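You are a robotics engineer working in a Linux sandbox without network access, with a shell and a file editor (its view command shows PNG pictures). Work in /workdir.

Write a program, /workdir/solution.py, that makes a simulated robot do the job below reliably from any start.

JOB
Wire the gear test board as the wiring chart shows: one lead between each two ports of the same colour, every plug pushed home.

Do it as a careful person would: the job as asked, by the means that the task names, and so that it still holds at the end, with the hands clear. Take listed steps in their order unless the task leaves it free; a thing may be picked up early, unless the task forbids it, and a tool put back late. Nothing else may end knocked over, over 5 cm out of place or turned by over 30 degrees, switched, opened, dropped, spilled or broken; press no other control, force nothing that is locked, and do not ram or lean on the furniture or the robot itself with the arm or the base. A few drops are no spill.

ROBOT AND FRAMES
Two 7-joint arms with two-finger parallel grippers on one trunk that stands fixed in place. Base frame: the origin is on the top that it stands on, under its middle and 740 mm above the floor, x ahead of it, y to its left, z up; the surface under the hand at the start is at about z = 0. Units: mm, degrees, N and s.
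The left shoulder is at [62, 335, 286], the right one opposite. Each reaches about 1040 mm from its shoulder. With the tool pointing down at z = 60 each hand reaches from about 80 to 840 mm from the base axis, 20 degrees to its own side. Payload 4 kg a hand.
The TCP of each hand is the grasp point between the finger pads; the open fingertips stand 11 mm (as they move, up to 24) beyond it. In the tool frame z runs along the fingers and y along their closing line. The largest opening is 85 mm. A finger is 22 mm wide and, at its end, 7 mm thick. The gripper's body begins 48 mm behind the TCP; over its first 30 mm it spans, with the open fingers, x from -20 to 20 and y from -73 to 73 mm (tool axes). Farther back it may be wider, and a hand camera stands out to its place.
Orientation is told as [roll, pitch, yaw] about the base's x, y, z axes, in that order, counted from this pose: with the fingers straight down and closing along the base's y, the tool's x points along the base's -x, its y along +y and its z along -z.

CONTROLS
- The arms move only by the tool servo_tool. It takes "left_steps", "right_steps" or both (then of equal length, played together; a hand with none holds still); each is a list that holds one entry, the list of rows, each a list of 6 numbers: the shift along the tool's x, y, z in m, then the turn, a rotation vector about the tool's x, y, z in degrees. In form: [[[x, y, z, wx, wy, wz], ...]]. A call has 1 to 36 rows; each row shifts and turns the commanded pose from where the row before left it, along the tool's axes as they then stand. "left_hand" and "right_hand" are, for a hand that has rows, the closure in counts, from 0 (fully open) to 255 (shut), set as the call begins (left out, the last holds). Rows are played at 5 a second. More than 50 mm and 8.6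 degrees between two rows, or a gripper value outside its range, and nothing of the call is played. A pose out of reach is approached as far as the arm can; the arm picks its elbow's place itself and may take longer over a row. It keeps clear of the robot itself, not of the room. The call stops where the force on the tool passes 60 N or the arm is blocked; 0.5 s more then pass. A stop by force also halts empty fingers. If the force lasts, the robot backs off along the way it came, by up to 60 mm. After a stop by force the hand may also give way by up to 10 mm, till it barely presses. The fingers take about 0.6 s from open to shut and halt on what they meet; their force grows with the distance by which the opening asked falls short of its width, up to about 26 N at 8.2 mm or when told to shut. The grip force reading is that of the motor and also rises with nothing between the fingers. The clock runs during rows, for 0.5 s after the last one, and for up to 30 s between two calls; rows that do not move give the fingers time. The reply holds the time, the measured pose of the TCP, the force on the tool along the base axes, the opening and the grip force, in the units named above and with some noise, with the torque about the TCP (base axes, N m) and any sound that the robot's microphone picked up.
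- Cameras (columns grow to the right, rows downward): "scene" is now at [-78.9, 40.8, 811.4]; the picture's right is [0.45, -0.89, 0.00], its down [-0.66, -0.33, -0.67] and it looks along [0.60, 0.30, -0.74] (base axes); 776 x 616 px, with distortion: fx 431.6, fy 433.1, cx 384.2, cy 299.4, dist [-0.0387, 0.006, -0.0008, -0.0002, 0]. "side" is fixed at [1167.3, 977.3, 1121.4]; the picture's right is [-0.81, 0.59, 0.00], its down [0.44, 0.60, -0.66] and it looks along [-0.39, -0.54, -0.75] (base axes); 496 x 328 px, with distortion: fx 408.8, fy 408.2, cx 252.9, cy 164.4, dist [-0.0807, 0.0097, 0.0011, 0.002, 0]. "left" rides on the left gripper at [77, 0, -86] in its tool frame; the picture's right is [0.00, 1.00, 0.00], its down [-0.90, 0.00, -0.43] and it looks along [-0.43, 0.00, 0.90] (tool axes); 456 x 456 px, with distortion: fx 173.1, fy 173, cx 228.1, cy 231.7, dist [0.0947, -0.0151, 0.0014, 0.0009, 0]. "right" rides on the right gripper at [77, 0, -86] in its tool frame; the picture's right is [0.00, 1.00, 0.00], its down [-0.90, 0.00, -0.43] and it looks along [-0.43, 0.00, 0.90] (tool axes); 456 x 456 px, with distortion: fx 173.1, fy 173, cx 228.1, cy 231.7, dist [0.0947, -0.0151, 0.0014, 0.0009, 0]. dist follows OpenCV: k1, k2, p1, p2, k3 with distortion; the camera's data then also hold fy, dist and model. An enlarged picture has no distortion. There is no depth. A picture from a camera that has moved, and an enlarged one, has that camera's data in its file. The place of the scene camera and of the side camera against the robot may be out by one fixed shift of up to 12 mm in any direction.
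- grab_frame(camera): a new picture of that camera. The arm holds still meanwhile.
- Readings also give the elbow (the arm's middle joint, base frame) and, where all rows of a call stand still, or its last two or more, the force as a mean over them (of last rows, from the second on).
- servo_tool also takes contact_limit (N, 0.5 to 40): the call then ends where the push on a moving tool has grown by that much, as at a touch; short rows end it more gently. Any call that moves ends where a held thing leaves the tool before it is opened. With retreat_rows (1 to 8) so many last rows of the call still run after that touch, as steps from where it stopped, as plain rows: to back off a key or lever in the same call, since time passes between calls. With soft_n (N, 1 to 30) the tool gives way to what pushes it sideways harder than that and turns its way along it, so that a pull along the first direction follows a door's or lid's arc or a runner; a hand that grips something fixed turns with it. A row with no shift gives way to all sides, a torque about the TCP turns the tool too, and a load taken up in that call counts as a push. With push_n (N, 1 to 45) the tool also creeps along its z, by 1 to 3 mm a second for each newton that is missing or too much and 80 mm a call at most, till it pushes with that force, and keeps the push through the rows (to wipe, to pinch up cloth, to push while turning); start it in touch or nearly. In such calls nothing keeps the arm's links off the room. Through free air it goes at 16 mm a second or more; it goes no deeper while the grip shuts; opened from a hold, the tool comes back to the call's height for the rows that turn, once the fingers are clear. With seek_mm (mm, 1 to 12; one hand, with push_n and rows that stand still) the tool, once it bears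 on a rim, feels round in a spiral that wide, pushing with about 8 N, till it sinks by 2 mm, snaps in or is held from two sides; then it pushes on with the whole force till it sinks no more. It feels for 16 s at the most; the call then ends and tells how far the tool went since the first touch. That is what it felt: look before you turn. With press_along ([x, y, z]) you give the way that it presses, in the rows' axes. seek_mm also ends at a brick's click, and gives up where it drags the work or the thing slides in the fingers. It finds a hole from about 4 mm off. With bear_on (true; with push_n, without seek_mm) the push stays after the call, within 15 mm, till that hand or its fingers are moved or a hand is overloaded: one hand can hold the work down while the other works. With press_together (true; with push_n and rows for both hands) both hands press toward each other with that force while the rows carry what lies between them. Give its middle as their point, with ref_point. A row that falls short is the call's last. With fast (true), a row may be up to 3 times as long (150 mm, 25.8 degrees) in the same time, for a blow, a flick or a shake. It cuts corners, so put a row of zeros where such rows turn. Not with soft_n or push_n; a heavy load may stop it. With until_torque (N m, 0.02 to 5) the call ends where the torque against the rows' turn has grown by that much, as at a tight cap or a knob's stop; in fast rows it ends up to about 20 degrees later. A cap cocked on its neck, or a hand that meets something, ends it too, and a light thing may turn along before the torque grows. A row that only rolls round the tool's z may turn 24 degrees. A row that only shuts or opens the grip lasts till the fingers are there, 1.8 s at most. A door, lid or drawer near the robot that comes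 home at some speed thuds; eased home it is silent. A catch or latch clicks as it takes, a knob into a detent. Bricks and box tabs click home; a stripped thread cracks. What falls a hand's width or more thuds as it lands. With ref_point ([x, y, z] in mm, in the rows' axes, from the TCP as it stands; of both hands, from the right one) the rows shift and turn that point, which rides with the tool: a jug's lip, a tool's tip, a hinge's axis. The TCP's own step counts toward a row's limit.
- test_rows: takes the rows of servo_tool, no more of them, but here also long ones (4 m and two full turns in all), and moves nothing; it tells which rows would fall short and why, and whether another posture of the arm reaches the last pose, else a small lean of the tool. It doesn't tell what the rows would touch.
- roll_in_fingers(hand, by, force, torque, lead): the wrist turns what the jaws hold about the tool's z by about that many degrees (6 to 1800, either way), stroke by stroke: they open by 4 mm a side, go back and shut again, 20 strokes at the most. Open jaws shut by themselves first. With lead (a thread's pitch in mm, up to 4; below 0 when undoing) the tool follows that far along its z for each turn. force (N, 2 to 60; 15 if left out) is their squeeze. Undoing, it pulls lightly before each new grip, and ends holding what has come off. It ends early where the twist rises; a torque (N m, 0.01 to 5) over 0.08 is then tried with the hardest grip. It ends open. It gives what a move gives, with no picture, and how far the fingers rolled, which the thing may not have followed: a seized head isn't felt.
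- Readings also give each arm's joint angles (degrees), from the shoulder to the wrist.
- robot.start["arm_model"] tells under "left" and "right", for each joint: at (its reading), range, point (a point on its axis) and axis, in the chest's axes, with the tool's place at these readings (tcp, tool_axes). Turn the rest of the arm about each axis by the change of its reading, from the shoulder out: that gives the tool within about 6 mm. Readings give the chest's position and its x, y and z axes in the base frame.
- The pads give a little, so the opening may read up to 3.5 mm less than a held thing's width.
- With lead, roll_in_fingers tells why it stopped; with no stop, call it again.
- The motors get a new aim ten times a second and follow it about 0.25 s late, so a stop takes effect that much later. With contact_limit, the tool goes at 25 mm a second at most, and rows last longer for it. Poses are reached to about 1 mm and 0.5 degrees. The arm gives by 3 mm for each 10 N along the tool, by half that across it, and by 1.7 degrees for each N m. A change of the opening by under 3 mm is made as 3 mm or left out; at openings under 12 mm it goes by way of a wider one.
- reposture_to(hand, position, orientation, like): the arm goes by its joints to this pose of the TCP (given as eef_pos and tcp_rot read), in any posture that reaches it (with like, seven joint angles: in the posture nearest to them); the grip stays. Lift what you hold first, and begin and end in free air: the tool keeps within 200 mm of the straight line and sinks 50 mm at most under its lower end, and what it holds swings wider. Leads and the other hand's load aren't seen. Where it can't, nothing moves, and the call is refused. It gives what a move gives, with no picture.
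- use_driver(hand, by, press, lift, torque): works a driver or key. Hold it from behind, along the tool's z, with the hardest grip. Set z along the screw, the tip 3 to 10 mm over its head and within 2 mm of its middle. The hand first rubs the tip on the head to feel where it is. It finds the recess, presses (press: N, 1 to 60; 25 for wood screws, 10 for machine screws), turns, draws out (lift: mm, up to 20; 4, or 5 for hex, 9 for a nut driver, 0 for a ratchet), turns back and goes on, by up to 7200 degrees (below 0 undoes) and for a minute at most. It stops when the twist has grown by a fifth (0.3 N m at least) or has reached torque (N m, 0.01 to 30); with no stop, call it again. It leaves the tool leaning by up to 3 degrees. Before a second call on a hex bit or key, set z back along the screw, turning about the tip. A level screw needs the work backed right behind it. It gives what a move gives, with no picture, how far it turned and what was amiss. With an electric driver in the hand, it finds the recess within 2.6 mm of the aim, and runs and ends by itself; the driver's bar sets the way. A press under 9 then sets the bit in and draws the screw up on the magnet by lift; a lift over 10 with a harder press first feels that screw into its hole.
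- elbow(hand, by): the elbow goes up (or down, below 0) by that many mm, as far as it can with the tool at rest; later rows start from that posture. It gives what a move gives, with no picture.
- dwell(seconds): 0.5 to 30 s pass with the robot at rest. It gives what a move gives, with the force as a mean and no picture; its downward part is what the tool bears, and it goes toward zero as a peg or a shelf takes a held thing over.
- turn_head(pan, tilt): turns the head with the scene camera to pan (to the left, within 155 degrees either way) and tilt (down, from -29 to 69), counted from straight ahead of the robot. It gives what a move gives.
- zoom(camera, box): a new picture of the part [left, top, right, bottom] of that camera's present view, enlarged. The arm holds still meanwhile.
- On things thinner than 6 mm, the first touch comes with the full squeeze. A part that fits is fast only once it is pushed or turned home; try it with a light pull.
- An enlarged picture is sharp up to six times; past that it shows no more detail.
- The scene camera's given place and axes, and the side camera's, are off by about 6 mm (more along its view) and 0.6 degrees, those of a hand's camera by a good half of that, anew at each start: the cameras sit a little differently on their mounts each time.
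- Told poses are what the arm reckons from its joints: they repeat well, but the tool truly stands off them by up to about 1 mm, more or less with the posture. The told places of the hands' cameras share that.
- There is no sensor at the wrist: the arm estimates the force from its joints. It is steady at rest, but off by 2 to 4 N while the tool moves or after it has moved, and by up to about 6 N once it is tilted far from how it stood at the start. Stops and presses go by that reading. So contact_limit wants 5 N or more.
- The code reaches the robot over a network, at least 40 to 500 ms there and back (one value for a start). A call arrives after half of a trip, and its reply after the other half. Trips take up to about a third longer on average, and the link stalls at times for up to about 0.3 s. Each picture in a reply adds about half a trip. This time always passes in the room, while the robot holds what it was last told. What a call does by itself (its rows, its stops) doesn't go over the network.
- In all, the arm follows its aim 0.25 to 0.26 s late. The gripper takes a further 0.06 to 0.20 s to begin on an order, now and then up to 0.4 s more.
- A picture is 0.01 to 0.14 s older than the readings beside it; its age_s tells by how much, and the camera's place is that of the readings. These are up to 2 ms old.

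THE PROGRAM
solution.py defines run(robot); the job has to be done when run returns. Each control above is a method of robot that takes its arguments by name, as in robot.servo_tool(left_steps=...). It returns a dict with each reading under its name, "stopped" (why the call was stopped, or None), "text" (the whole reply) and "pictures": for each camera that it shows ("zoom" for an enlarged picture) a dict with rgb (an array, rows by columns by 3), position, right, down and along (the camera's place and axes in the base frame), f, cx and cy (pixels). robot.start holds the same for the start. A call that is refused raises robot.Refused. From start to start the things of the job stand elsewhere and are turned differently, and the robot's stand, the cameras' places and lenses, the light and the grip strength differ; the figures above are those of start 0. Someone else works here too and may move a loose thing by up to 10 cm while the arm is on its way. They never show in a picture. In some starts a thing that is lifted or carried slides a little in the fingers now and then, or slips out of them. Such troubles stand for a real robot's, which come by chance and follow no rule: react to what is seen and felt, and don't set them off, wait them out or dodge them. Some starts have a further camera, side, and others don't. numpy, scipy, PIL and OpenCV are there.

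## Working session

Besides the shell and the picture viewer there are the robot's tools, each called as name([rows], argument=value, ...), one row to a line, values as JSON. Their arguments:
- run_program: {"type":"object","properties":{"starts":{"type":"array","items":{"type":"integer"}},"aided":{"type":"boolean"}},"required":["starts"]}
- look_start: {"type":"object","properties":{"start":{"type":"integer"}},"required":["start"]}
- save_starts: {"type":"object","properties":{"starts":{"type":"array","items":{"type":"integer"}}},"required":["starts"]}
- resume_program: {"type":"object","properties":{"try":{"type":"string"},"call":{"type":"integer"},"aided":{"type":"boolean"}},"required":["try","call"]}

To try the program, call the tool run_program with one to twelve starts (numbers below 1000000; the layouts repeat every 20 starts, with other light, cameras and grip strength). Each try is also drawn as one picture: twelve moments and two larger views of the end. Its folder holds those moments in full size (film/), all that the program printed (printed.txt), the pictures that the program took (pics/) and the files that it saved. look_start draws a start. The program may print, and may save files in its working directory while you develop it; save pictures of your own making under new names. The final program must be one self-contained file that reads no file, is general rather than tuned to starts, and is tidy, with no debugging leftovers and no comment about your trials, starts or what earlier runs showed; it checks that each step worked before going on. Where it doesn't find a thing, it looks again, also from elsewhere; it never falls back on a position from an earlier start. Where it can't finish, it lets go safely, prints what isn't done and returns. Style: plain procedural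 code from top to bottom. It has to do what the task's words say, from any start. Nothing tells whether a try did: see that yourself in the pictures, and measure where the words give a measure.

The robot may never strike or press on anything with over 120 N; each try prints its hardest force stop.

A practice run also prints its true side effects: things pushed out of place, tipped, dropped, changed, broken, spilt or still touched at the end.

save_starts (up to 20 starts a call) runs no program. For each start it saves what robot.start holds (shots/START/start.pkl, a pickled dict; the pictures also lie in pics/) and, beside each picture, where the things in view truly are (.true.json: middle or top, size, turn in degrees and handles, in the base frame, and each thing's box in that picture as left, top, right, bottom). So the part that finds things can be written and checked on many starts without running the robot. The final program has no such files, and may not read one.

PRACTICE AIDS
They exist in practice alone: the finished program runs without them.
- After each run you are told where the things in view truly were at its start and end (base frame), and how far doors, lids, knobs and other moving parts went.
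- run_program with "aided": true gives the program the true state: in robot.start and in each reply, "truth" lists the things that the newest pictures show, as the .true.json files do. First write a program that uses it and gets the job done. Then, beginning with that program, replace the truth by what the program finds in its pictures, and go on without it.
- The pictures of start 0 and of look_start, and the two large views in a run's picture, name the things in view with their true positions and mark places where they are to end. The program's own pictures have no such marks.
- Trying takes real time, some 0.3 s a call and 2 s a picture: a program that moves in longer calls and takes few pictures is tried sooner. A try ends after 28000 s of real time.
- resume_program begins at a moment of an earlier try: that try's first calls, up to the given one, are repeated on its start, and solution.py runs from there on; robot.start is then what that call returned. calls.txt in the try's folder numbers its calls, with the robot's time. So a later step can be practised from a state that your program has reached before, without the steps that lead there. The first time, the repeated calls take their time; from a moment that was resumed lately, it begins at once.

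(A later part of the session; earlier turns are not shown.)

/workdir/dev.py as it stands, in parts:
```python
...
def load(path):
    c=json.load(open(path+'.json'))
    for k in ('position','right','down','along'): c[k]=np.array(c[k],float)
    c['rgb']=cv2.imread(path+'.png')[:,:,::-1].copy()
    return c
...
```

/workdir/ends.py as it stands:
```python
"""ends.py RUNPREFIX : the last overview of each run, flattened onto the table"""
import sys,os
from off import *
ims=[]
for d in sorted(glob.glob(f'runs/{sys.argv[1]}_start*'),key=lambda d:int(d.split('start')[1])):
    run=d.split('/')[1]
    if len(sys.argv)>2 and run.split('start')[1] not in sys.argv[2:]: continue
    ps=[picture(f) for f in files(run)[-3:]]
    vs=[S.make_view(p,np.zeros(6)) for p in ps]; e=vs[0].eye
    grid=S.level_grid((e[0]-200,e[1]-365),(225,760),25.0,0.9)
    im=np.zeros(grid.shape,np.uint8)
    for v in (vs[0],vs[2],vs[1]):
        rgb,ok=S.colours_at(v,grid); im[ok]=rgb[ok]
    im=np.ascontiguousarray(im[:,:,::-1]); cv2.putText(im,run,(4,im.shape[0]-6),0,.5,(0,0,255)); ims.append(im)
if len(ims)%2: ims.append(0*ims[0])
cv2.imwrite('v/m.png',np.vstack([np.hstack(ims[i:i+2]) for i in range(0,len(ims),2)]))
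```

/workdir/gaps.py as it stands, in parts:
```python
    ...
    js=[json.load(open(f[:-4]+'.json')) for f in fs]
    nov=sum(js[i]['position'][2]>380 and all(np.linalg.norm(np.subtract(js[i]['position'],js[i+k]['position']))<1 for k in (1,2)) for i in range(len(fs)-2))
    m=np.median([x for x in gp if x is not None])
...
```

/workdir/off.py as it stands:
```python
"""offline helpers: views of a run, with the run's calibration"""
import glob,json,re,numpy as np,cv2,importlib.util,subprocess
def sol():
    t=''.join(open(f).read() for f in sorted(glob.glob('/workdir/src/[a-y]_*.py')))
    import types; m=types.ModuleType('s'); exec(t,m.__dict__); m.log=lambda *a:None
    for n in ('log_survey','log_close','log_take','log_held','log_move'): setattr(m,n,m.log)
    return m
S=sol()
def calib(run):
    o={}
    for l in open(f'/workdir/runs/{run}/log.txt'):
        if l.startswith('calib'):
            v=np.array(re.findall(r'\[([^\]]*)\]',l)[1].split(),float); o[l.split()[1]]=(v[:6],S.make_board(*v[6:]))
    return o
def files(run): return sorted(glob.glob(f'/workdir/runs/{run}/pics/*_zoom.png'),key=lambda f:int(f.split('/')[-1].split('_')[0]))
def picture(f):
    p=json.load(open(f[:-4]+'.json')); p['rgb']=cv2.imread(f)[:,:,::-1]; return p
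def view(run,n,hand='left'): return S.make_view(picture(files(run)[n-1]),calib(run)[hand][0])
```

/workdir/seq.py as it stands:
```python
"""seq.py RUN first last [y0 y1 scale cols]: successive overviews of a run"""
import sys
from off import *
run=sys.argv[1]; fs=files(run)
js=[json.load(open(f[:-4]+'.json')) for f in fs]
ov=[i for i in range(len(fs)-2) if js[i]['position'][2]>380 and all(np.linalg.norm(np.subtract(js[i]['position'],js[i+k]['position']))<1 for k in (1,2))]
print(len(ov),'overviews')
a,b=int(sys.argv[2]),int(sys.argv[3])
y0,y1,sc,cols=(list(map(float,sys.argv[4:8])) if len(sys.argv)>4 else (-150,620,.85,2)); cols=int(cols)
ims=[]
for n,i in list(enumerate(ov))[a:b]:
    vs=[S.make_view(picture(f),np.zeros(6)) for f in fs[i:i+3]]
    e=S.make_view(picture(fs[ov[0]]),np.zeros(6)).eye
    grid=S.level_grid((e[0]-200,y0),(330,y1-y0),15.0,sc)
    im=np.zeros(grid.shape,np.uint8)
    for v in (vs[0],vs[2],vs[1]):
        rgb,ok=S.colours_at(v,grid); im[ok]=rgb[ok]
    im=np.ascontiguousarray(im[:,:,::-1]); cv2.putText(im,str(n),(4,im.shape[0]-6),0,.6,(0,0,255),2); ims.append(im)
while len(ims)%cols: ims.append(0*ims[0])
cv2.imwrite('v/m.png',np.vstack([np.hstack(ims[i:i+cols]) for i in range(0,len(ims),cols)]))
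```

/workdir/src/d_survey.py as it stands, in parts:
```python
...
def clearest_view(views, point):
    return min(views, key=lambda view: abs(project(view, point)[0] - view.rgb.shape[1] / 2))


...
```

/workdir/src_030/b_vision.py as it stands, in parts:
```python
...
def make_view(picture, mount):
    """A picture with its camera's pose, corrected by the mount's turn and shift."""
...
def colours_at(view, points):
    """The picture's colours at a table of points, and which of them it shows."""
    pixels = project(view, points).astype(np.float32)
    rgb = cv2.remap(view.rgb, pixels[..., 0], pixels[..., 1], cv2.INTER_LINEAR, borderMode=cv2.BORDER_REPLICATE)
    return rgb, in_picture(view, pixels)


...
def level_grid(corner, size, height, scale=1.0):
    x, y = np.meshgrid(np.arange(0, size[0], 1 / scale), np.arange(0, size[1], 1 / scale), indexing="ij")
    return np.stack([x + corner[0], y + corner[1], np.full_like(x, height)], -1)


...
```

run_program(starts=[127,130,131,132,133,136,137,138,143,148,155,159])

```text
start 127: the program ran to its end; ended at 722 s after 525 calls; force stops 0; side effects: none; picture: runs/031_start127/film.png
truly, at the start (base frame, mm): gear lead middle [714.0, -146.0, 2.0]; white plug middle [623.0, -120.0, 6.0], turned 63.0 degrees; white plug middle [641.0, -87.0, 6.0], turned 63.0 degrees; gear lead middle [702.0, 4.0, 2.0]; white plug middle [611.0, -20.0, 6.0], turned 93.0 degrees; white plug middle [609.0, 18.0, 6.0], turned 93.0 degrees; gear lead middle [738.0, 100.0, 2.0]; white plug middle [647.0, 76.0, 6.0], turned 93.0 degrees; white plug middle [644.0, 114.0, 6.0], turned 93.0 degrees; gear lead middle [719.0, 171.0, 2.0]; white plug middle [626.0, 154.0, 6.0], turned 89.0 degrees; white plug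 middle [627.0, 192.0, 6.0], turned 89.0 degrees; gear lead middle [727.0, 248.0, 2.0]; white plug middle [634.0, 234.0, 6.0], turned 87.0 degrees; white plug middle [636.0, 272.0, 6.0], turned 87.0 degrees; gear lead middle [785.0, 386.0, 3.0]
truly, at the end (base frame, mm): gear lead middle [654.0, -101.0, 16.0]; white plug middle [563.0, -127.0, 30.0], turned 90.0 degrees; white plug middle [563.0, -72.0, 30.0], turned 90.0 degrees; gear lead middle [654.0, -13.0, 16.0]; white plug middle [563.0, -40.0, 30.0], turned 90.0 degrees; white plug middle [563.0, 15.0, 30.0], turned 90.0 degrees; gear lead middle [653.0, 88.0, 14.0]; white plug middle [563.0, 47.0, 30.0], turned 90.0 degrees; white plug middle [563.0, 134.0, 30.0], turned 90.0 degrees; gear lead middle [652.0, 134.0, 17.0]; white plug middle [563.0, 79.0, 30.0], turned 90.0 degrees; white plug middle [563.0, 189.0, 30.0], turned 90.0 degrees; gear lead middle [648.0, 288.0, 16.0]; white plug middle [563.0, 221.0, 30.0], turned 90.0 degrees; white plug middle [563.0, 363.0, 30.0], turned 90.0 degrees; gear lead middle [654.0, 304.0, 15.0]
All leads are wired and pushed home.

start 130: the program ran to its end; ended at 982 s after 590 calls; force stops 0; side effects: none; picture: runs/031_start130/film.png
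truly, at the start (base frame, mm): gear lead middle [750.0, -8.0, 2.0]; white plug middle [656.0, -9.0, 6.0], turned 79.0 degrees; white plug middle [663.0, 28.0, 6.0], turned 79.0 degrees; gear lead middle [815.0, 70.0, 2.0]; white plug middle [722.0, 90.0, 6.0], turned 66.0 degrees; white plug middle [738.0, 125.0, 6.0], turned 67.0 degrees; gear lead middle [716.0, 121.0, 2.0]; white plug middle [622.0, 126.0, 6.0], turned 75.0 degrees; white plug middle [632.0, 163.0, 6.0], turned 75.0 degrees; gear lead middle [716.0, 259.0, 2.0]; white plug middle [637.0, 208.0, 6.0], turned 111.0 degrees; white plug middle [623.0, 244.0, 6.0], turned 111.0 degrees; gear lead middle [737.0, 325.0, 2.0]; white plug middle [646.0, 302.0, 6.0], turned 93.0 degrees; white plug middle [644.0, 340.0, 6.0], turned 93.0 degrees; gear lead middle [770.0, 406.0, 2.0]
truly, at the end (base frame, mm): gear lead middle [654.0, -1.0, 16.0]; white plug middle [563.0, -27.0, 30.0], turned 90.0 degrees; white plug middle [563.0, 28.0, 30.0], turned 90.0 degrees; gear lead middle [645.0, 210.0, 18.0]; white plug middle [563.0, 179.0, 30.0], turned 90.0 degrees; white plug middle [563.0, 289.0, 30.0], turned 90.0 degrees; gear lead middle [647.0, 115.0, 21.0]; white plug middle [563.0, 60.0, 30.0], turned 90.0 degrees; white plug middle [563.0, 115.0, 30.0], turned 90.0 degrees; gear lead middle [653.0, 190.0, 14.0]; white plug middle [563.0, 147.0, 30.0], turned 90.0 degrees; white plug middle [563.0, 234.0, 30.0], turned 90.0 degrees; gear lead middle [648.0, 393.0, 15.0]; white plug middle [563.0, 321.0, 30.0], turned 90.0 degrees; white plug middle [563.0, 463.0, 30.0], turned 90.0 degrees; gear lead middle [654.0, 402.0, 16.0]
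All leads are wired and pushed home.

start 131: the program ran to its end; ended at 687 s after 510 calls; force stops 0; side effects: none; picture: runs/031_start131/film.png
truly, at the start (base frame, mm): gear lead middle [796.0, -56.0, 1.0]; white plug middle [713.0, -99.0, 5.0], turned 105.0 degrees; white plug middle [703.0, -62.0, 5.0], turned 105.0 degrees; gear lead middle [697.0, -39.0, 2.0]; white plug middle [602.0, -43.0, 6.0], turned 56.0 degrees; white plug middle [624.0, -12.0, 6.0], turned 56.0 degrees; gear lead middle [638.0, 33.0, 2.0]; white plug middle [544.0, 46.0, 6.0], turned 70.0 degrees; white plug middle [557.0, 82.0, 6.0], turned 70.0 degrees; gear lead middle [656.0, 120.0, 2.0]; white plug middle [568.0, 154.0, 6.0], turned 58.0 degrees; white plug middle [589.0, 186.0, 6.0], turned 58.0 degrees; gear lead middle [658.0, 283.0, 2.0]; white plug middle [576.0, 238.0, 6.0], turned 107.0 degrees; white plug middle [565.0, 274.0, 6.0], turned 107.0 degrees; gear lead middle [650.0, 328.0, 6.0]
truly, at the end (base frame, mm): gear lead middle [604.0, -100.0, 16.0]; white plug middle [513.0, -127.0, 30.0], turned 90.0 degrees; white plug middle [513.0, -72.0, 30.0], turned 90.0 degrees; gear lead middle [594.0, 19.0, 18.0]; white plug middle [513.0, -40.0, 30.0], turned 90.0 degrees; white plug middle [513.0, 15.0, 30.0], turned 90.0 degrees; gear lead middle [600.0, 91.0, 12.0]; white plug middle [513.0, 47.0, 30.0], turned 90.0 degrees; white plug middle [513.0, 134.0, 30.0], turned 90.0 degrees; gear lead middle [602.0, 135.0, 16.0]; white plug middle [513.0, 79.0, 30.0], turned 90.0 degrees; white plug middle [513.0, 189.0, 30.0], turned 90.0 degrees; gear lead middle [598.0, 292.0, 15.0]; white plug middle [513.0, 221.0, 30.0],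 turned 90.0 degrees; white plug middle [513.0, 363.0, 30.0], turned 90.0 degrees; gear lead middle [603.0, 439.0, 16.0]
All leads are wired and pushed home.

start 132: the program ran to its end; ended at 669 s after 492 calls; force stops 0; side effects: none; picture: runs/031_start132/film.png
truly, at the start (base frame, mm): gear lead middle [768.0, -11.0, 2.0]; white plug middle [682.0, -59.0, 5.0], turned 110.0 degrees; white plug middle [678.0, -23.0, 6.0], turned 106.0 degrees; gear lead middle [751.0, 43.0, 3.0]; white plug middle [659.0, 40.0, 5.0], turned 80.0 degrees; white plug middle [661.0, 79.0, 6.0], turned 79.0 degrees; gear lead middle [658.0, 25.0, 3.0]; white plug middle [566.0, 42.0, 6.0], turned 67.0 degrees; white plug middle [581.0, 77.0, 6.0], turned 67.0 degrees; gear lead middle [667.0, 154.0, 2.0]; white plug middle [573.0, 146.0, 6.0], turned 83.0 degrees; white plug middle [577.0, 184.0, 6.0], turned 83.0 degrees; gear lead middle [683.0, 257.0, 2.0]; white plug middle [591.0, 237.0, 6.0], turned 91.0 degrees; white plug middle [590.0, 275.0, 6.0], turned 91.0 degrees; gear lead middle [677.0, 332.0, 2.0]
truly, at the end (base frame, mm): gear lead middle [603.0, -40.0, 16.0]; white plug middle [513.0, -77.0, 30.0], turned 90.0 degrees; white plug middle [513.0, -22.0, 30.0], turned 90.0 degrees; gear lead middle [602.0, 22.0, 16.0]; white plug middle [513.0, 10.0, 30.0], turned 90.0 degrees; white plug middle [513.0, 65.0, 30.0], turned 90.0 degrees; gear lead middle [603.0, 142.0, 16.0]; white plug middle [513.0, 97.0, 30.0], turned 90.0 degrees; white plug middle [513.0, 184.0, 30.0], turned 90.0 degrees; gear lead middle [602.0, 183.0, 16.0]; white plug middle [513.0, 129.0, 30.0], turned 90.0 degrees; white plug middle [513.0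, 239.0, 30.0], turned 90.0 degrees; gear lead middle [598.0, 343.0, 15.0]; white plug middle [513.0, 271.0, 30.0], turned 90.0 degrees; white plug middle [513.0, 413.0, 30.0], turned 90.0 degrees; gear lead middle [604.0, 352.0, 16.0]
All leads are wired and pushed home.

start 133: the program ran to its end; ended at 1529 s after 817 calls; force stops 0; side effects: none; picture: runs/031_start133/film.png
truly, at the start (base frame, mm): gear lead middle [804.0, -139.0, 2.0]; white plug middle [711.0, -125.0, 6.0], turned 70.0 degrees; white plug middle [724.0, -89.0, 6.0], turned 70.0 degrees; gear lead middle [743.0, -1.0, 3.0]; white plug middle [649.0, -15.0, 5.0], turned 87.0 degrees; white plug middle [652.0, 24.0, 6.0], turned 86.0 degrees; gear lead middle [700.0, 41.0, 2.0]; white plug middle [609.0, 68.0, 6.0], turned 61.0 degrees; white plug middle [628.0, 102.0, 6.0], turned 61.0 degrees; gear lead middle [783.0, 138.0, 2.0]; white plug middle [689.0, 127.0, 6.0], turned 85.0 degrees; white plug middle [692.0, 165.0, 6.0], turned 85.0 degrees; gear lead middle [729.0, 282.0, 2.0]; white plug middle [645.0, 238.0, 6.0], turned 107.0 degrees; white plug middle [636.0, 275.0, 6.0], turned 101.0 degrees; gear lead middle [737.0, 344.0, 2.0]
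truly, at the end (base frame, mm): gear lead middle [654.0, -102.0, 16.0]; white plug middle [563.0, -127.0, 30.0], turned 90.0 degrees; white plug middle [563.0, -72.0, 30.0], turned 90.0 degrees; gear lead middle [654.0, -13.0, 16.0]; white plug middle [563.0, -40.0, 30.0], turned 90.0 degrees; white plug middle [563.0, 15.0, 30.0], turned 90.0 degrees; gear lead middle [653.0, 90.0, 16.0]; white plug middle [563.0, 47.0, 30.0], turned 90.0 degrees; white plug middle [563.0, 134.0, 30.0], turned 90.0 degrees; gear lead middle [652.0, 133.0, 16.0]; white plug middle [563.0, 79.0, 30.0], turned 90.0 degrees; white plug middle [563.0, 189.0, 30.0], turned 90.0 degrees; gear lead middle [616.0, 320.0, 28.0]; white plug middle [563.0, 221.0, 30.0], turned 90.0 degrees; white plug middle [563.0, 363.0, 30.0], turned -104.0 degrees; gear lead middle [608.0, 318.0, 23.0]
All leads are wired and pushed home.

start 136: the program ran to its end; ended at 759 s after 525 calls; force stops 0; side effects: none; picture: runs/031_start136/film.png
truly, at the start (base frame, mm): gear lead middle [749.0, -136.0, 2.0]; white plug middle [658.0, -109.0, 6.0], turned 61.0 degrees; white plug middle [676.0, -76.0, 6.0], turned 61.0 degrees; gear lead middle [824.0, -11.0, 2.0]; white plug middle [730.0, -10.0, 6.0], turned 78.0 degrees; white plug middle [738.0, 26.0, 6.0], turned 78.0 degrees; gear lead middle [760.0, 57.0, 2.0]; white plug middle [666.0, 52.0, 6.0], turned 81.0 degrees; white plug middle [671.0, 89.0, 6.0], turned 81.0 degrees; gear lead middle [765.0, 188.0, 2.0]; white plug middle [688.0, 135.0, 6.0], turned 113.0 degrees; white plug middle [673.0, 170.0, 6.0], turned 113.0 degrees; gear lead middle [707.0, 269.0, 2.0]; white plug middle [619.0, 237.0, 6.0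], turned 100.0 degrees; white plug middle [612.0, 274.0, 6.0], turned 90.0 degrees; gear lead middle [703.0, 331.0, 2.0]
truly, at the end (base frame, mm): gear lead middle [654.0, -101.0, 15.0]; white plug middle [563.0, -127.0, 30.0], turned 90.0 degrees; white plug middle [563.0, -72.0, 30.0], turned 90.0 degrees; gear lead middle [654.0, -14.0, 16.0]; white plug middle [563.0, -40.0, 30.0], turned 90.0 degrees; white plug middle [563.0, 15.0, 30.0], turned 90.0 degrees; gear lead middle [653.0, 90.0, 15.0]; white plug middle [563.0, 47.0, 30.0], turned 90.0 degrees; white plug middle [563.0, 134.0, 30.0], turned 90.0 degrees; gear lead middle [652.0, 133.0, 16.0]; white plug middle [563.0, 79.0, 30.0], turned 90.0 degrees; white plug middle [563.0, 189.0, 30.0], turned 90.0 degrees; gear lead middle [647.0, 295.0, 19.0]; white plug middle [563.0, 221.0, 30.0], turned 90.0 degrees; white plug middle [563.0, 363.0, 30.0], turned 90.0 degrees; gear lead middle [654.0, 303.0, 15.0]
All leads are wired and pushed home.

start 137: the program ran to its end; ended at 849 s after 521 calls; force stops 0; side effects: none; picture: runs/031_start137/film.png
truly, at the start (base frame, mm): gear lead middle [749.0, -107.0, 2.0]; white plug middle [655.0, -112.0, 6.0], turned 81.0 degrees; white plug middle [661.0, -74.0, 6.0], turned 81.0 degrees; gear lead middle [796.0, -33.0, 2.0]; white plug middle [701.0, -37.0, 6.0], turned 81.0 degrees; white plug middle [707.0, 0.0, 6.0], turned 81.0 degrees; gear lead middle [782.0, 92.0, 2.0]; white plug middle [689.0, 75.0, 6.0], turned 88.0 degrees; white plug middle [690.0, 113.0, 6.0], turned 88.0 degrees; gear lead middle [679.0, 143.0, 4.0]; white plug middle [619.0, 68.0, 6.0], turned 121.0 degrees; white plug middle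 [599.0, 101.0, 5.0], turned 121.0 degrees; gear lead middle [700.0, 180.0, 2.0]; white plug middle [613.0, 145.0, 6.0], turned 101.0 degrees; white plug middle [606.0, 182.0, 6.0], turned 101.0 degrees; gear lead middle [707.0, 244.0, 2.0]
truly, at the end (base frame, mm): gear lead middle [654.0, -99.0, 16.0]; white plug middle [563.0, -127.0, 30.0], turned 90.0 degrees; white plug middle [563.0, -72.0, 30.0], turned 90.0 degrees; gear lead middle [654.0, -15.0, 16.0]; white plug middle [563.0, -40.0, 30.0], turned 90.0 degrees; white plug middle [563.0, 15.0, 30.0], turned 90.0 degrees; gear lead middle [638.0, 125.0, 18.0]; white plug middle [563.0, 47.0, 30.0], turned 90.0 degrees; white plug middle [563.0, 134.0, 30.0], turned 90.0 degrees; gear lead middle [650.0, 141.0, 16.0]; white plug middle [563.0, 79.0, 30.0], turned 90.0 degrees; white plug middle [563.0, 189.0, 30.0], turned 90.0 degrees; gear lead middle [649.0, 293.0, 18.0]; white plug middle [563.0, 221.0, 30.0], turned 90.0 degrees; white plug middle [563.0, 363.0, 30.0], turned 90.0 degrees; gear lead middle [654.0, 305.0, 15.0]
All leads are wired and pushed home.

start 138: the program ran to its end; ended at 840 s after 530 calls; force stops 0; side effects: none; picture: runs/031_start138/film.png
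truly, at the start (base frame, mm): gear lead middle [777.0, -117.0, 3.0]; white plug middle [690.0, -156.0, 6.0], turned 101.0 degrees; white plug middle [683.0, -116.0, 6.0], turned 105.0 degrees; gear lead middle [688.0, -72.0, 2.0]; white plug middle [602.0, -34.0, 6.0], turned 55.0 degrees; white plug middle [623.0, -3.0, 6.0], turned 55.0 degrees; gear lead middle [789.0, 59.0, 2.0]; white plug middle [694.0, 60.0, 6.0], turned 78.0 degrees; white plug middle [703.0, 97.0, 6.0], turned 78.0 degrees; gear lead middle [773.0, 202.0, 4.0]; white plug middle [692.0, 155.0, 6.0], turned 110.0 degrees; white plug middle [678.0, 190.0, 6.0], turned 109.0 degrees; gear lead middle [703.0, 186.0, 2.0]; white plug middle [611.0, 168.0, 6.0], turned 89.0 degrees; white plug middle [611.0, 206.0, 6.0], turned 89.0 degrees; gear lead middle [688.0, 310.0, 2.0]
truly, at the end (base frame, mm): gear lead middle [654.0, -98.0, 15.0]; white plug middle [563.0, -127.0, 30.0], turned 90.0 degrees; white plug middle [563.0, -72.0, 30.0], turned 90.0 degrees; gear lead middle [654.0, -14.0, 15.0]; white plug middle [563.0, -40.0, 30.0], turned 90.0 degrees; white plug middle [563.0, 15.0, 30.0], turned 90.0 degrees; gear lead middle [653.0, 89.0, 15.0]; white plug middle [563.0, 47.0, 30.0], turned 90.0 degrees; white plug middle [563.0, 134.0, 30.0], turned 90.0 degrees; gear lead middle [652.0, 133.0, 16.0]; white plug middle [563.0, 79.0, 30.0], turned 90.0 degrees; white plug middle [563.0, 189.0, 30.0], turned 90.0 degrees; gear lead middle [649.0, 291.0, 18.0]; white plug middle [563.0, 221.0, 30.0], turned 90.0 degrees; white plug middle [563.0, 363.0, 30.0], turned 90.0 degrees; gear lead middle [654.0, 304.0, 15.0]
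All leads are wired and pushed home.

start 143: the program ran to its end; ended at 867 s after 545 calls; force stops 0; side effects: none; picture: runs/031_start143/film.png
truly, at the start (base frame, mm): gear lead middle [822.0, 22.0, 2.0]; white plug middle [731.0, -3.0, 6.0], turned 93.0 degrees; white plug middle [729.0, 35.0, 6.0], turned 93.0 degrees; gear lead middle [807.0, 112.0, 2.0]; white plug middle [722.0, 71.0, 6.0], turned 104.0 degrees; white plug middle [713.0, 108.0, 6.0], turned 104.0 degrees; gear lead middle [804.0, 174.0, 2.0]; white plug middle [711.0, 163.0, 6.0], turned 84.0 degrees; white plug middle [714.0, 201.0, 6.0], turned 84.0 degrees; gear lead middle [788.0, 244.0, 2.0]; white plug middle [694.0, 247.0, 6.0], turned 76.0 degrees; white plug middle [703.0, 284.0, 6.0], turned 77.0 degrees; gear lead middle [665.0, 267.0, 3.0]; white plug middle [601.0, 218.0, 6.0], turned 62.0 degrees; white plug middle [618.0, 251.0, 6.0], turned 62.0 degrees; gear lead middle [799.0, 427.0, 3.0]
truly, at the end (base frame, mm): gear lead middle [654.0, -1.0, 16.0]; white plug middle [563.0, -27.0, 30.0], turned 90.0 degrees; white plug middle [563.0, 28.0, 30.0], turned 90.0 degrees; gear lead middle [654.0, 88.0, 16.0]; white plug middle [563.0, 60.0, 30.0], turned 90.0 degrees; white plug middle [563.0, 115.0, 30.0], turned 90.0 degrees; gear lead middle [652.0, 189.0, 15.0]; white plug middle [563.0, 147.0, 30.0], turned 90.0 degrees; white plug middle [563.0, 234.0, 30.0], turned 90.0 degrees; gear lead middle [652.0, 236.0, 16.0]; white plug middle [563.0, 179.0, 30.0], turned 90.0 degrees; white plug middle [563.0, 289.0, 30.0], turned 90.0 degrees; gear lead middle [641.0, 410.0, 19.0]; white plug middle [563.0, 321.0, 30.0], turned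 90.0 degrees; white plug middle [563.0, 463.0, 30.0], turned 90.0 degrees; gear lead middle [628.0, 441.0, 25.0]
All leads are wired and pushed home.

start 148: the program ran to its end; ended at 804 s after 544 calls; force stops 0; side effects: none; picture: runs/031_start148/film.png
truly, at the start (base frame, mm): gear lead middle [790.0, -2.0, 2.0]; white plug middle [701.0, -34.0, 6.0], turned 99.0 degrees; white plug middle [696.0, 3.0, 6.0], turned 99.0 degrees; gear lead middle [845.0, 193.0, 1.0]; white plug middle [752.0, 178.0, 6.0], turned 88.0 degrees; white plug middle [753.0, 215.0, 6.0], turned 87.0 degrees; gear lead middle [752.0, 131.0, 2.0]; white plug middle [657.0, 129.0, 6.0], turned 79.0 degrees; white plug middle [664.0, 167.0, 6.0], turned 79.0 degrees; gear lead middle [769.0, 296.0, 4.0]; white plug middle [693.0, 244.0, 5.0], turned 112.0 degrees; white plug middle [687.0, 254.0, 6.0], turned 114.0 degrees; gear lead middle [725.0, 304.0, 10.0]; white plug middle [793.0, 222.0, 6.0], turned -103.0 degrees; white plug middle [621.0, 373.0, 5.0], turned 65.0 degrees; gear lead middle [734.0, 425.0, 2.0]
truly, at the end (base frame, mm): gear lead middle [654.0, 1.0, 15.0]; white plug middle [563.0, -27.0, 30.0], turned 90.0 degrees; white plug middle [563.0, 28.0, 30.0], turned 90.0 degrees; gear lead middle [653.0, 189.0, 16.0]; white plug middle [563.0, 147.0, 30.0], turned 90.0 degrees; white plug middle [563.0, 234.0, 30.0], turned 90.0 degrees; gear lead middle [654.0, 87.0, 16.0]; white plug middle [563.0, 60.0, 30.0], turned 90.0 degrees; white plug middle [563.0, 115.0, 30.0], turned 90.0 degrees; gear lead middle [636.0, 268.0, 19.0]; white plug middle [563.0, 179.0, 30.0], turned 90.0 degrees; white plug middle [563.0,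 289.0, 30.0], turned 90.0 degrees; gear lead middle [643.0, 379.0, 21.0]; white plug middle [563.0, 376.0, 30.0], turned 90.0 degrees; white plug middle [563.0, 431.0, 30.0], turned 90.0 degrees; gear lead middle [645.0, 381.0, 17.0]
All leads are wired and pushed home.

start 155: the program ran to its end; ended at 873 s after 544 calls; force stops 0; side effects: none; picture: runs/031_start155/film.png
truly, at the start (base frame, mm): gear lead middle [836.0, -63.0, 2.0]; white plug middle [756.0, -112.0, 6.0], turned 109.0 degrees; white plug middle [743.0, -77.0, 6.0], turned 109.0 degrees; gear lead middle [776.0, -20.0, 2.0]; white plug middle [682.0, -30.0, 6.0], turned 87.0 degrees; white plug middle [686.0, 7.0, 6.0], turned 84.0 degrees; gear lead middle [684.0, -67.0, 10.0]; white plug middle [605.0, -32.0, 5.0], turned -107.0 degrees; white plug middle [615.0, -3.0, 6.0], turned -138.0 degrees; gear lead middle [724.0, 193.0, 4.0]; white plug middle [645.0, 138.0, 5.0], turned 116.0 degrees; white plug middle [634.0, 174.0, 5.0], turned 113.0 degrees; gear lead middle [727.0, 250.0, 3.0]; white plug middle [637.0, 242.0, 5.0], turned 83.0 degrees; white plug middle [634.0, 280.0, 6.0], turned 83.0 degrees; gear lead middle [752.0, 377.0, 2.0]
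truly, at the end (base frame, mm): gear lead middle [654.0, -101.0, 16.0]; white plug middle [563.0, -127.0, 30.0], turned 90.0 degrees; white plug middle [563.0, -72.0, 30.0], turned 90.0 degrees; gear lead middle [653.0, 92.0, 16.0]; white plug middle [563.0, 47.0, 30.0], turned 90.0 degrees; white plug middle [563.0, 134.0, 30.0], turned 90.0 degrees; gear lead middle [649.0, -9.0, 20.0]; white plug middle [563.0, -40.0, 30.0], turned -90.0 degrees; white plug middle [563.0, 15.0, 30.0], turned -90.0 degrees; gear lead middle [639.0, 164.0, 18.0]; white plug middle [563.0, 79.0, 30.0], turned 91.0 degrees; white plug middle [563.0, 189.0, 30.0], turned 90.0 degrees; gear lead middle [643.0, 273.0, 15.0]; white plug middle [563.0, 276.0, 30.0], turned 89.0 degrees; white plug middle [563.0, 331.0, 30.0], turned 90.0 degrees; gear lead middle [648.0, 293.0, 17.0]
All leads are wired and pushed home.

start 159: the program ran to its end; ended at 876 s after 603 calls; force stops 0; side effects: none; picture: runs/031_start159/film.png
truly, at the start (base frame, mm): gear lead middle [802.0, -126.0, 3.0]; white plug middle [711.0, -100.0, 6.0], turned 62.0 degrees; white plug middle [730.0, -65.0, 6.0], turned 64.0 degrees; gear lead middle [730.0, -66.0, 2.0]; white plug middle [641.0, -32.0, 6.0], turned 56.0 degrees; white plug middle [662.0, 0.0, 6.0], turned 56.0 degrees; gear lead middle [769.0, 49.0, 2.0]; white plug middle [675.0, 43.0, 6.0], turned 82.0 degrees; white plug middle [680.0, 80.0, 6.0], turned 82.0 degrees; gear lead middle [724.0, 103.0, 2.0]; white plug middle [629.0, 121.0, 6.0], turned 58.0 degrees; white plug middle [650.0, 153.0, 6.0], turned 58.0 degrees; gear lead middle [715.0, 283.0, 2.0]; white plug middle [643.0, 222.0, 6.0],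 turned 118.0 degrees; white plug middle [625.0, 256.0, 6.0], turned 118.0 degrees; gear lead middle [713.0, 328.0, 4.0]
truly, at the end (base frame, mm): gear lead middle [654.0, -100.0, 16.0]; white plug middle [563.0, -127.0, 30.0], turned 90.0 degrees; white plug middle [563.0, -72.0, 30.0], turned 90.0 degrees; gear lead middle [654.0, -14.0, 16.0]; white plug middle [563.0, -40.0, 30.0], turned 90.0 degrees; white plug middle [563.0, 15.0, 30.0], turned 90.0 degrees; gear lead middle [646.0, 120.0, 18.0]; white plug middle [563.0, 79.0, 30.0], turned 90.0 degrees; white plug middle [564.0, 189.0, 30.0], turned 89.0 degrees; gear lead middle [636.0, 97.0, 18.0]; white plug middle [563.0, 47.0, 30.0], turned 90.0 degrees; white plug middle [563.0, 134.0, 30.0], turned 91.0 degrees; gear lead middle [649.0, 291.0, 18.0]; white plug middle [563.0, 221.0, 30.0], turned 90.0 degrees; white plug middle [563.0, 363.0, 30.0], turned 90.0 degrees; gear lead middle [652.0, 301.0, 13.0]
All leads are wired and pushed home.
```

```bash
cd /workdir && python ends.py 031 127 130 131 132 133 136 && cp v/m.png v/m1.png && python ends.py 031 137 138 143 148 155 159 && cp v/m.png v/m2.png; python gaps.py 031
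```

```text
031_start127 overviews 15 median 0.5  0.2  0.2 -0.0 -0.0  0.2  0.0  0.0  0.0  0.0  0.0 -0.2 -0.2 -0.0 -0.2 -0.2 -0.2
031_start130 overviews 22 median 0.5  0.0  0.0 -0.0 -0.0 -0.0 -0.0 -0.0 -0.0 -0.0 -0.2  0.0  0.0  0.0  0.0  0.0  0.2
031_start131 overviews 17 median -0.1  0.5  0.2  0.5  0.5 -0.2 -0.2 -0.0 -0.2 -0.0 -0.2 -0.2 -0.2  0.0  0.0  0.0  0.0
031_start132 overviews 13 median -0.1  0.2  0.0  0.0  0.0  0.0 -0.0  0.0  0.0 -0.2 -0.2  0.0 -0.0 -0.2 -0.0 -0.0 -0.0
031_start133 overviews 30 median 0.2  0.2  0.2  0.2  0.0  0.0  0.0 -0.2  0.0  0.0 -0.2 -0.2 -0.2 -0.2 -0.2 -0.0 -0.0
031_start136 overviews 17 median -0.6  0.5  0.2  0.2 -0.0  0.2 -0.0  0.2 -0.0  0.0  0.2 -0.0 -0.2 -0.0  0.2 -0.0 -0.2
031_start137 overviews 18 median -0.1  0.5  0.2  0.5  0.2  0.2 -0.0 -0.0  0.0  0.0 -0.0  0.0 -0.2 -0.2 -0.2 -0.2 -0.5
031_start138 overviews 17 median -0.1  0.2  0.2  0.2  0.0 -0.0 -0.2 -0.0 -0.0 -0.2 -0.0 -0.0  0.0 -0.0  0.0  0.2  0.2
031_start143 overviews 15 median 0.4  0.2  0.0  0.2  0.0 -0.0 -0.0 -0.0  0.2 -0.0 -0.0 -0.0 -0.3  0.5 -0.0  0.5  0.2
031_start148 overviews 17 median 0.2 -0.0 -0.0 -0.0 -0.0  0.0 -0.2  0.0  0.0 -0.2  0.0  0.0 -0.2  0.0  0.0  0.0 -0.2
031_start155 overviews 17 median -0.1  0.2 -0.0 -0.0 -0.0  0.0 -0.0  0.0  0.0  0.0  0.2 -0.0 -0.2 -0.2 -0.2  0.2  0.0
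031_start159 overviews 22 median 0.4  0.5  0.2  0.2 -0.0  0.2  0.2  0.0  0.5 -0.2 -0.2  0.0 -0.2 -0.2 -0.2 -0.2 -0.2
```

View /workdir/v/m1.png

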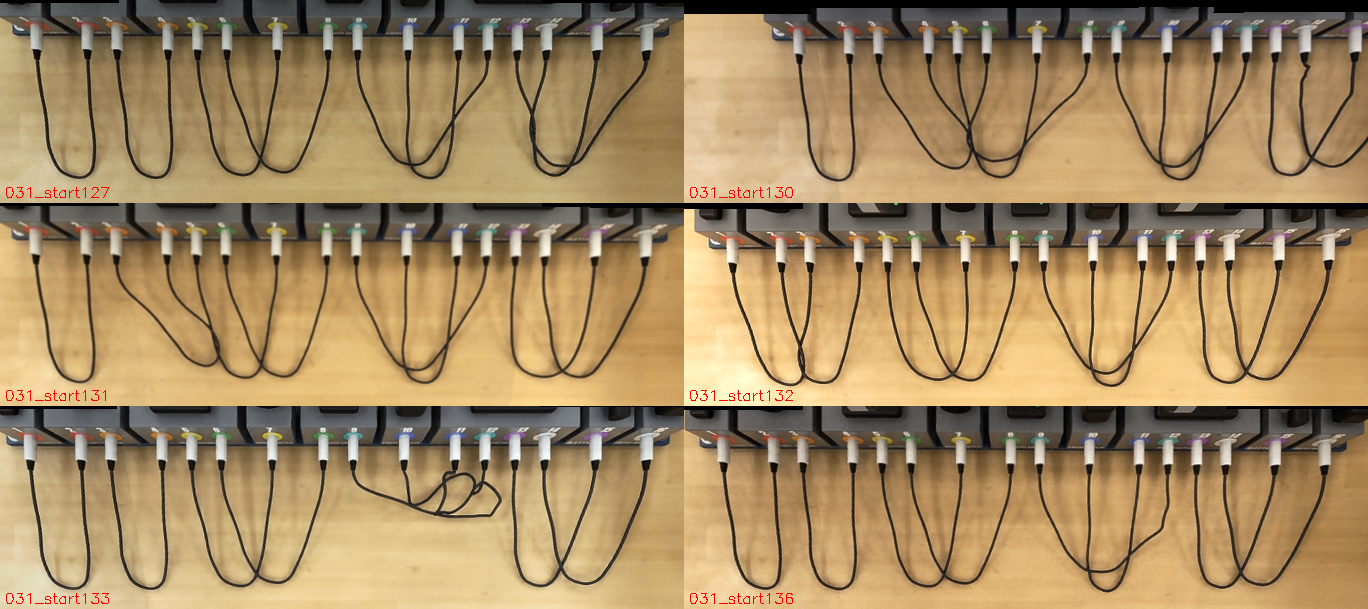

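View /workdir/v/m2.png

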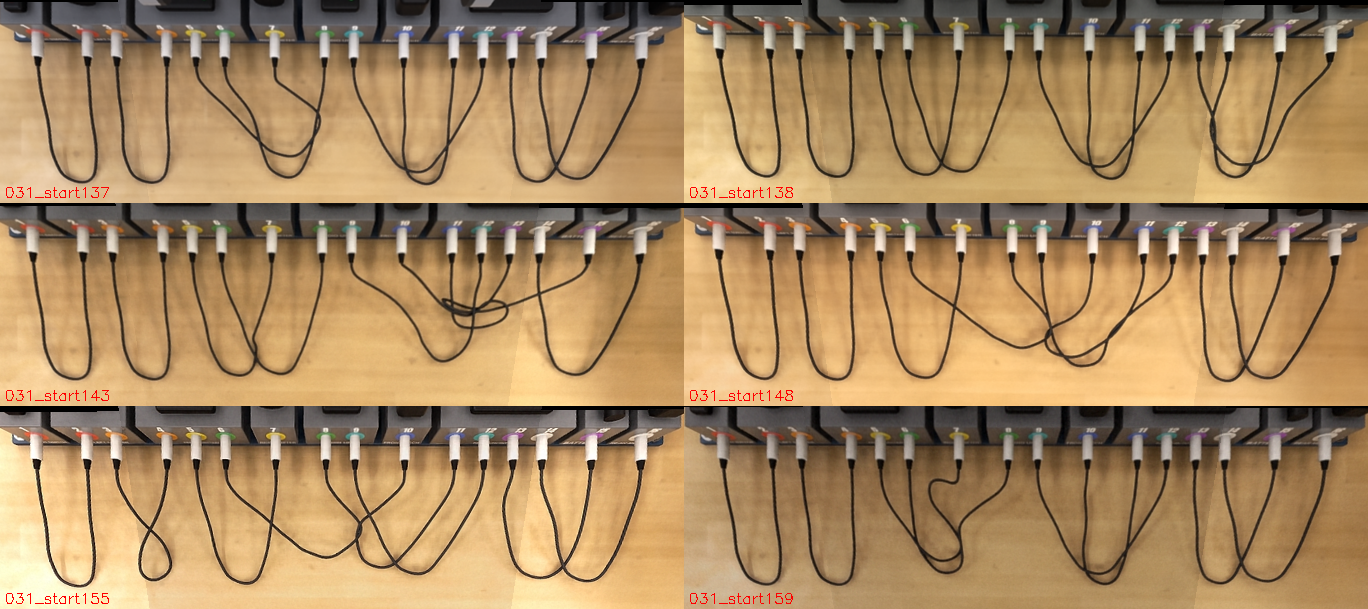

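```bash
cd /workdir && python seq.py 031_start133 0 40 120 480 0.65 6 && cp v/m.png v/m1.png && python seq.py 031_start143 0 12 280 700 0.7 4 && cp v/m.png v/m2.png
```

```text
30 overviews
15 overviews
```

View /workdir/v/m1.png

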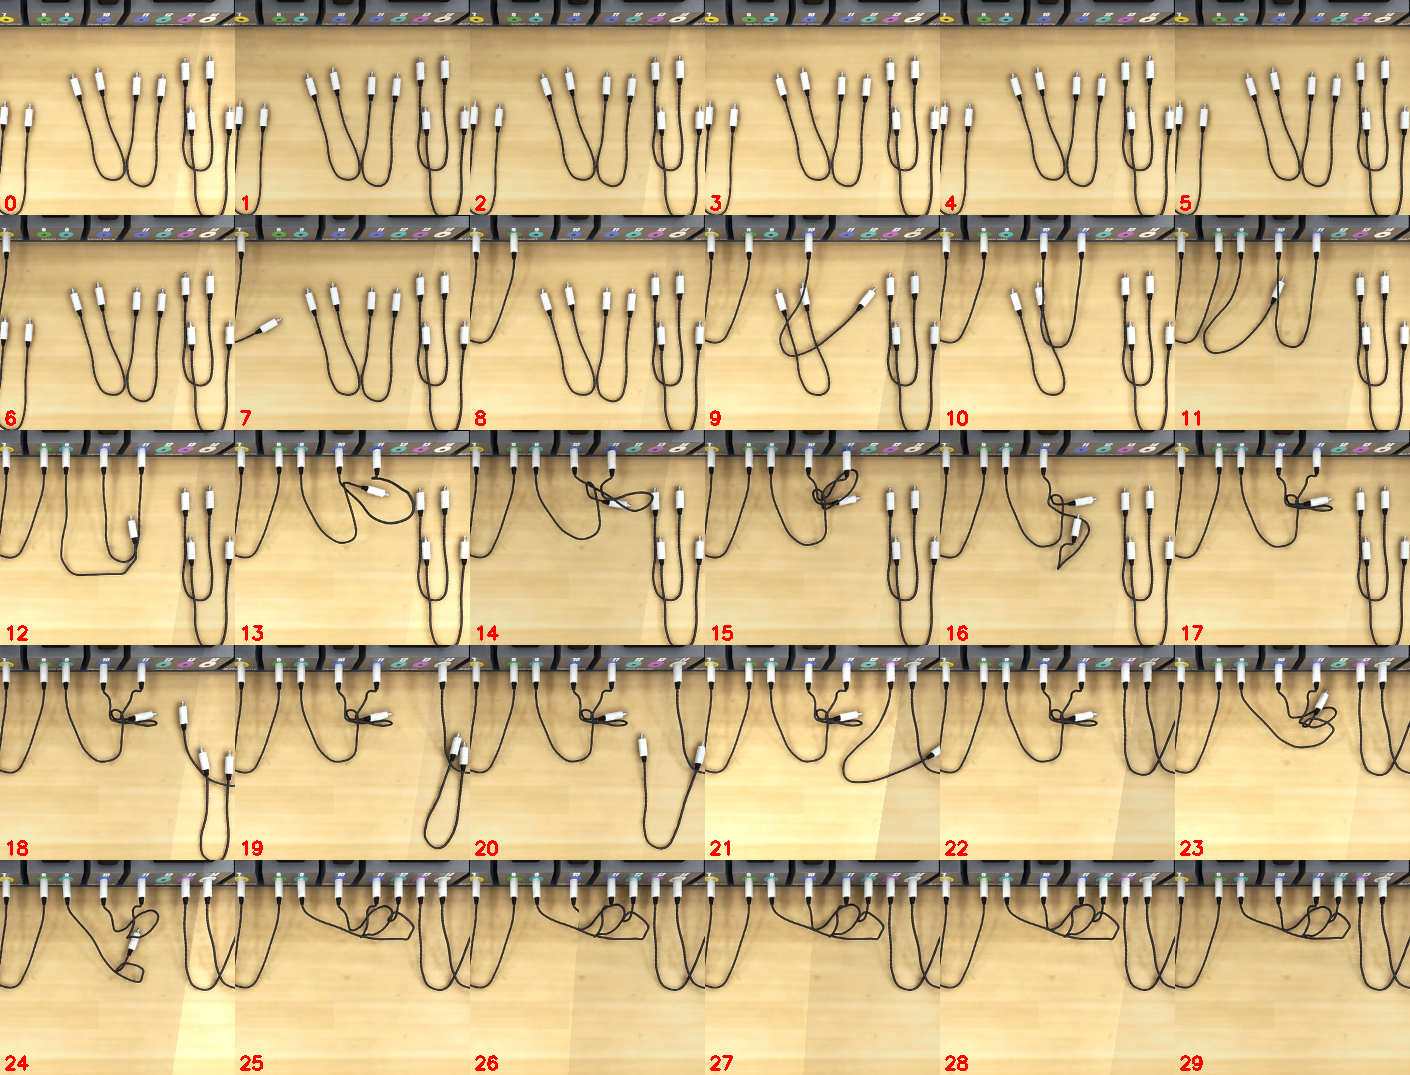

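View /workdir/v/m2.png

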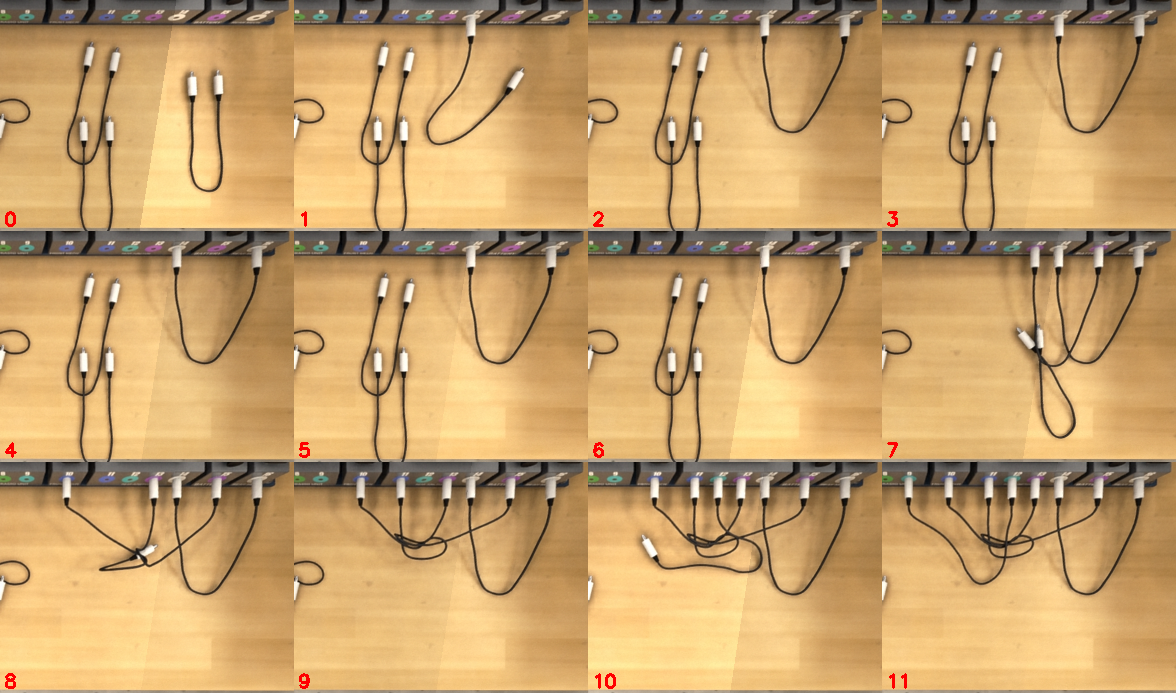

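```bash
cd /workdir && python - <<'E'
from off import *
run='031_start133'; fs=files(run)
js=[json.load(open(f[:-4]+'.json')) for f in fs]
ov=[i for i in range(len(fs)-2) if js[i]['position'][2]>380 and all(np.linalg.norm(np.subtract(js[i]['position'],js[i+k]['position']))<1 for k in (1,2))]
ims=[]
for n in (12,13,14,15,16,24,25,26,29):
    i=ov[n]; vs=[S.make_view(picture(f),np.zeros(6)) for f in fs[i:i+3]]
    v=S.clearest_view(vs,np.array([590,330,30.]))
    grid=S.level_grid((535,240),(125,175),25.0,2.6)
    im=np.ascontiguousarray(S.colours_at(v,grid)[0].astype(np.uint8)[:,:,::-1]); cv2.putText(im,f'{n} {fs[i].split("/")[-1]}',(4,im.shape[0]-6),0,.6,(0,0,255),2); ims.append(im)
cv2.imwrite('v/m.png',np.vstack([np.hstack(ims[i:i+3]) for i in range(0,9,3)]))
print(len(fs),[ (n,i) for n,i in enumerate(ov)])
E
```

```text
167 [(0, 11), (1, 16), (2, 21), (3, 26), (4, 31), (5, 36), (6, 41), (7, 46), (8, 51), (9, 56), (10, 61), (11, 66), (12, 70), (13, 91), (14, 107), (15, 112), (16, 116), (17, 121), (18, 126), (19, 131), (20, 135), (21, 140), (22, 145), (23, 149), (24, 153), (25, 158), (26, 159), (27, 160), (28, 161), (29, 164)]
```

View /workdir/v/m.png

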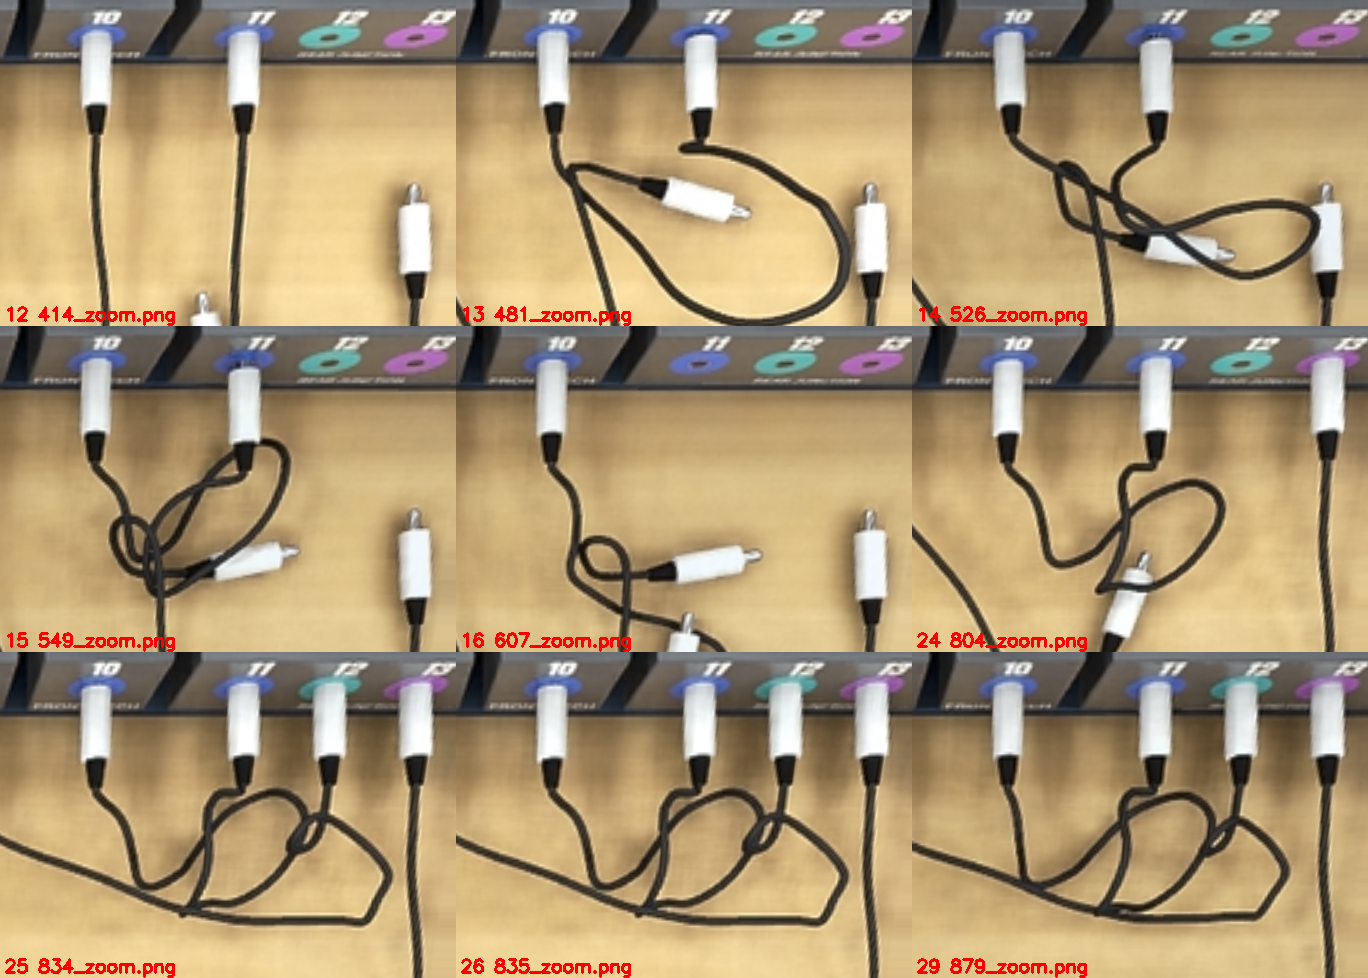

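```bash
cd /workdir && python - <<'E'
from off import *
run='031_start133'; fs=files(run)
js=[json.load(open(f[:-4]+'.json')) for f in fs]
ims=[];i=64
while i<122:
    if js[i]['position'][2]>380:
        vs=[S.make_view(picture(f),np.zeros(6)) for f in fs[i:i+3]]
        v=S.clearest_view(vs,np.array([620,310,10.])); grid=S.level_grid((540,200),(200,220),12.0,1.0)
        im=S.colours_at(v,grid)[0].astype(np.uint8)[:,:,::-1]; c=(0,0,255); n=3
    else:
        im=cv2.resize(cv2.imread(fs[i]),(220,200),interpolation=cv2.INTER_AREA)[::-1,::-1]; c=(255,0,0); n=1
    im=np.ascontiguousarray(im); cv2.putText(im,fs[i].split("/")[-1][:3],(4,194),0,.6,c,2); ims.append(im); i+=n
while len(ims)%6: ims.append(0*ims[0])
cv2.imwrite('v/m.png',np.vstack([np.hstack(ims[i:i+6]) for i in range(0,len(ims),6)]))
E
```

```text
(no output)
```

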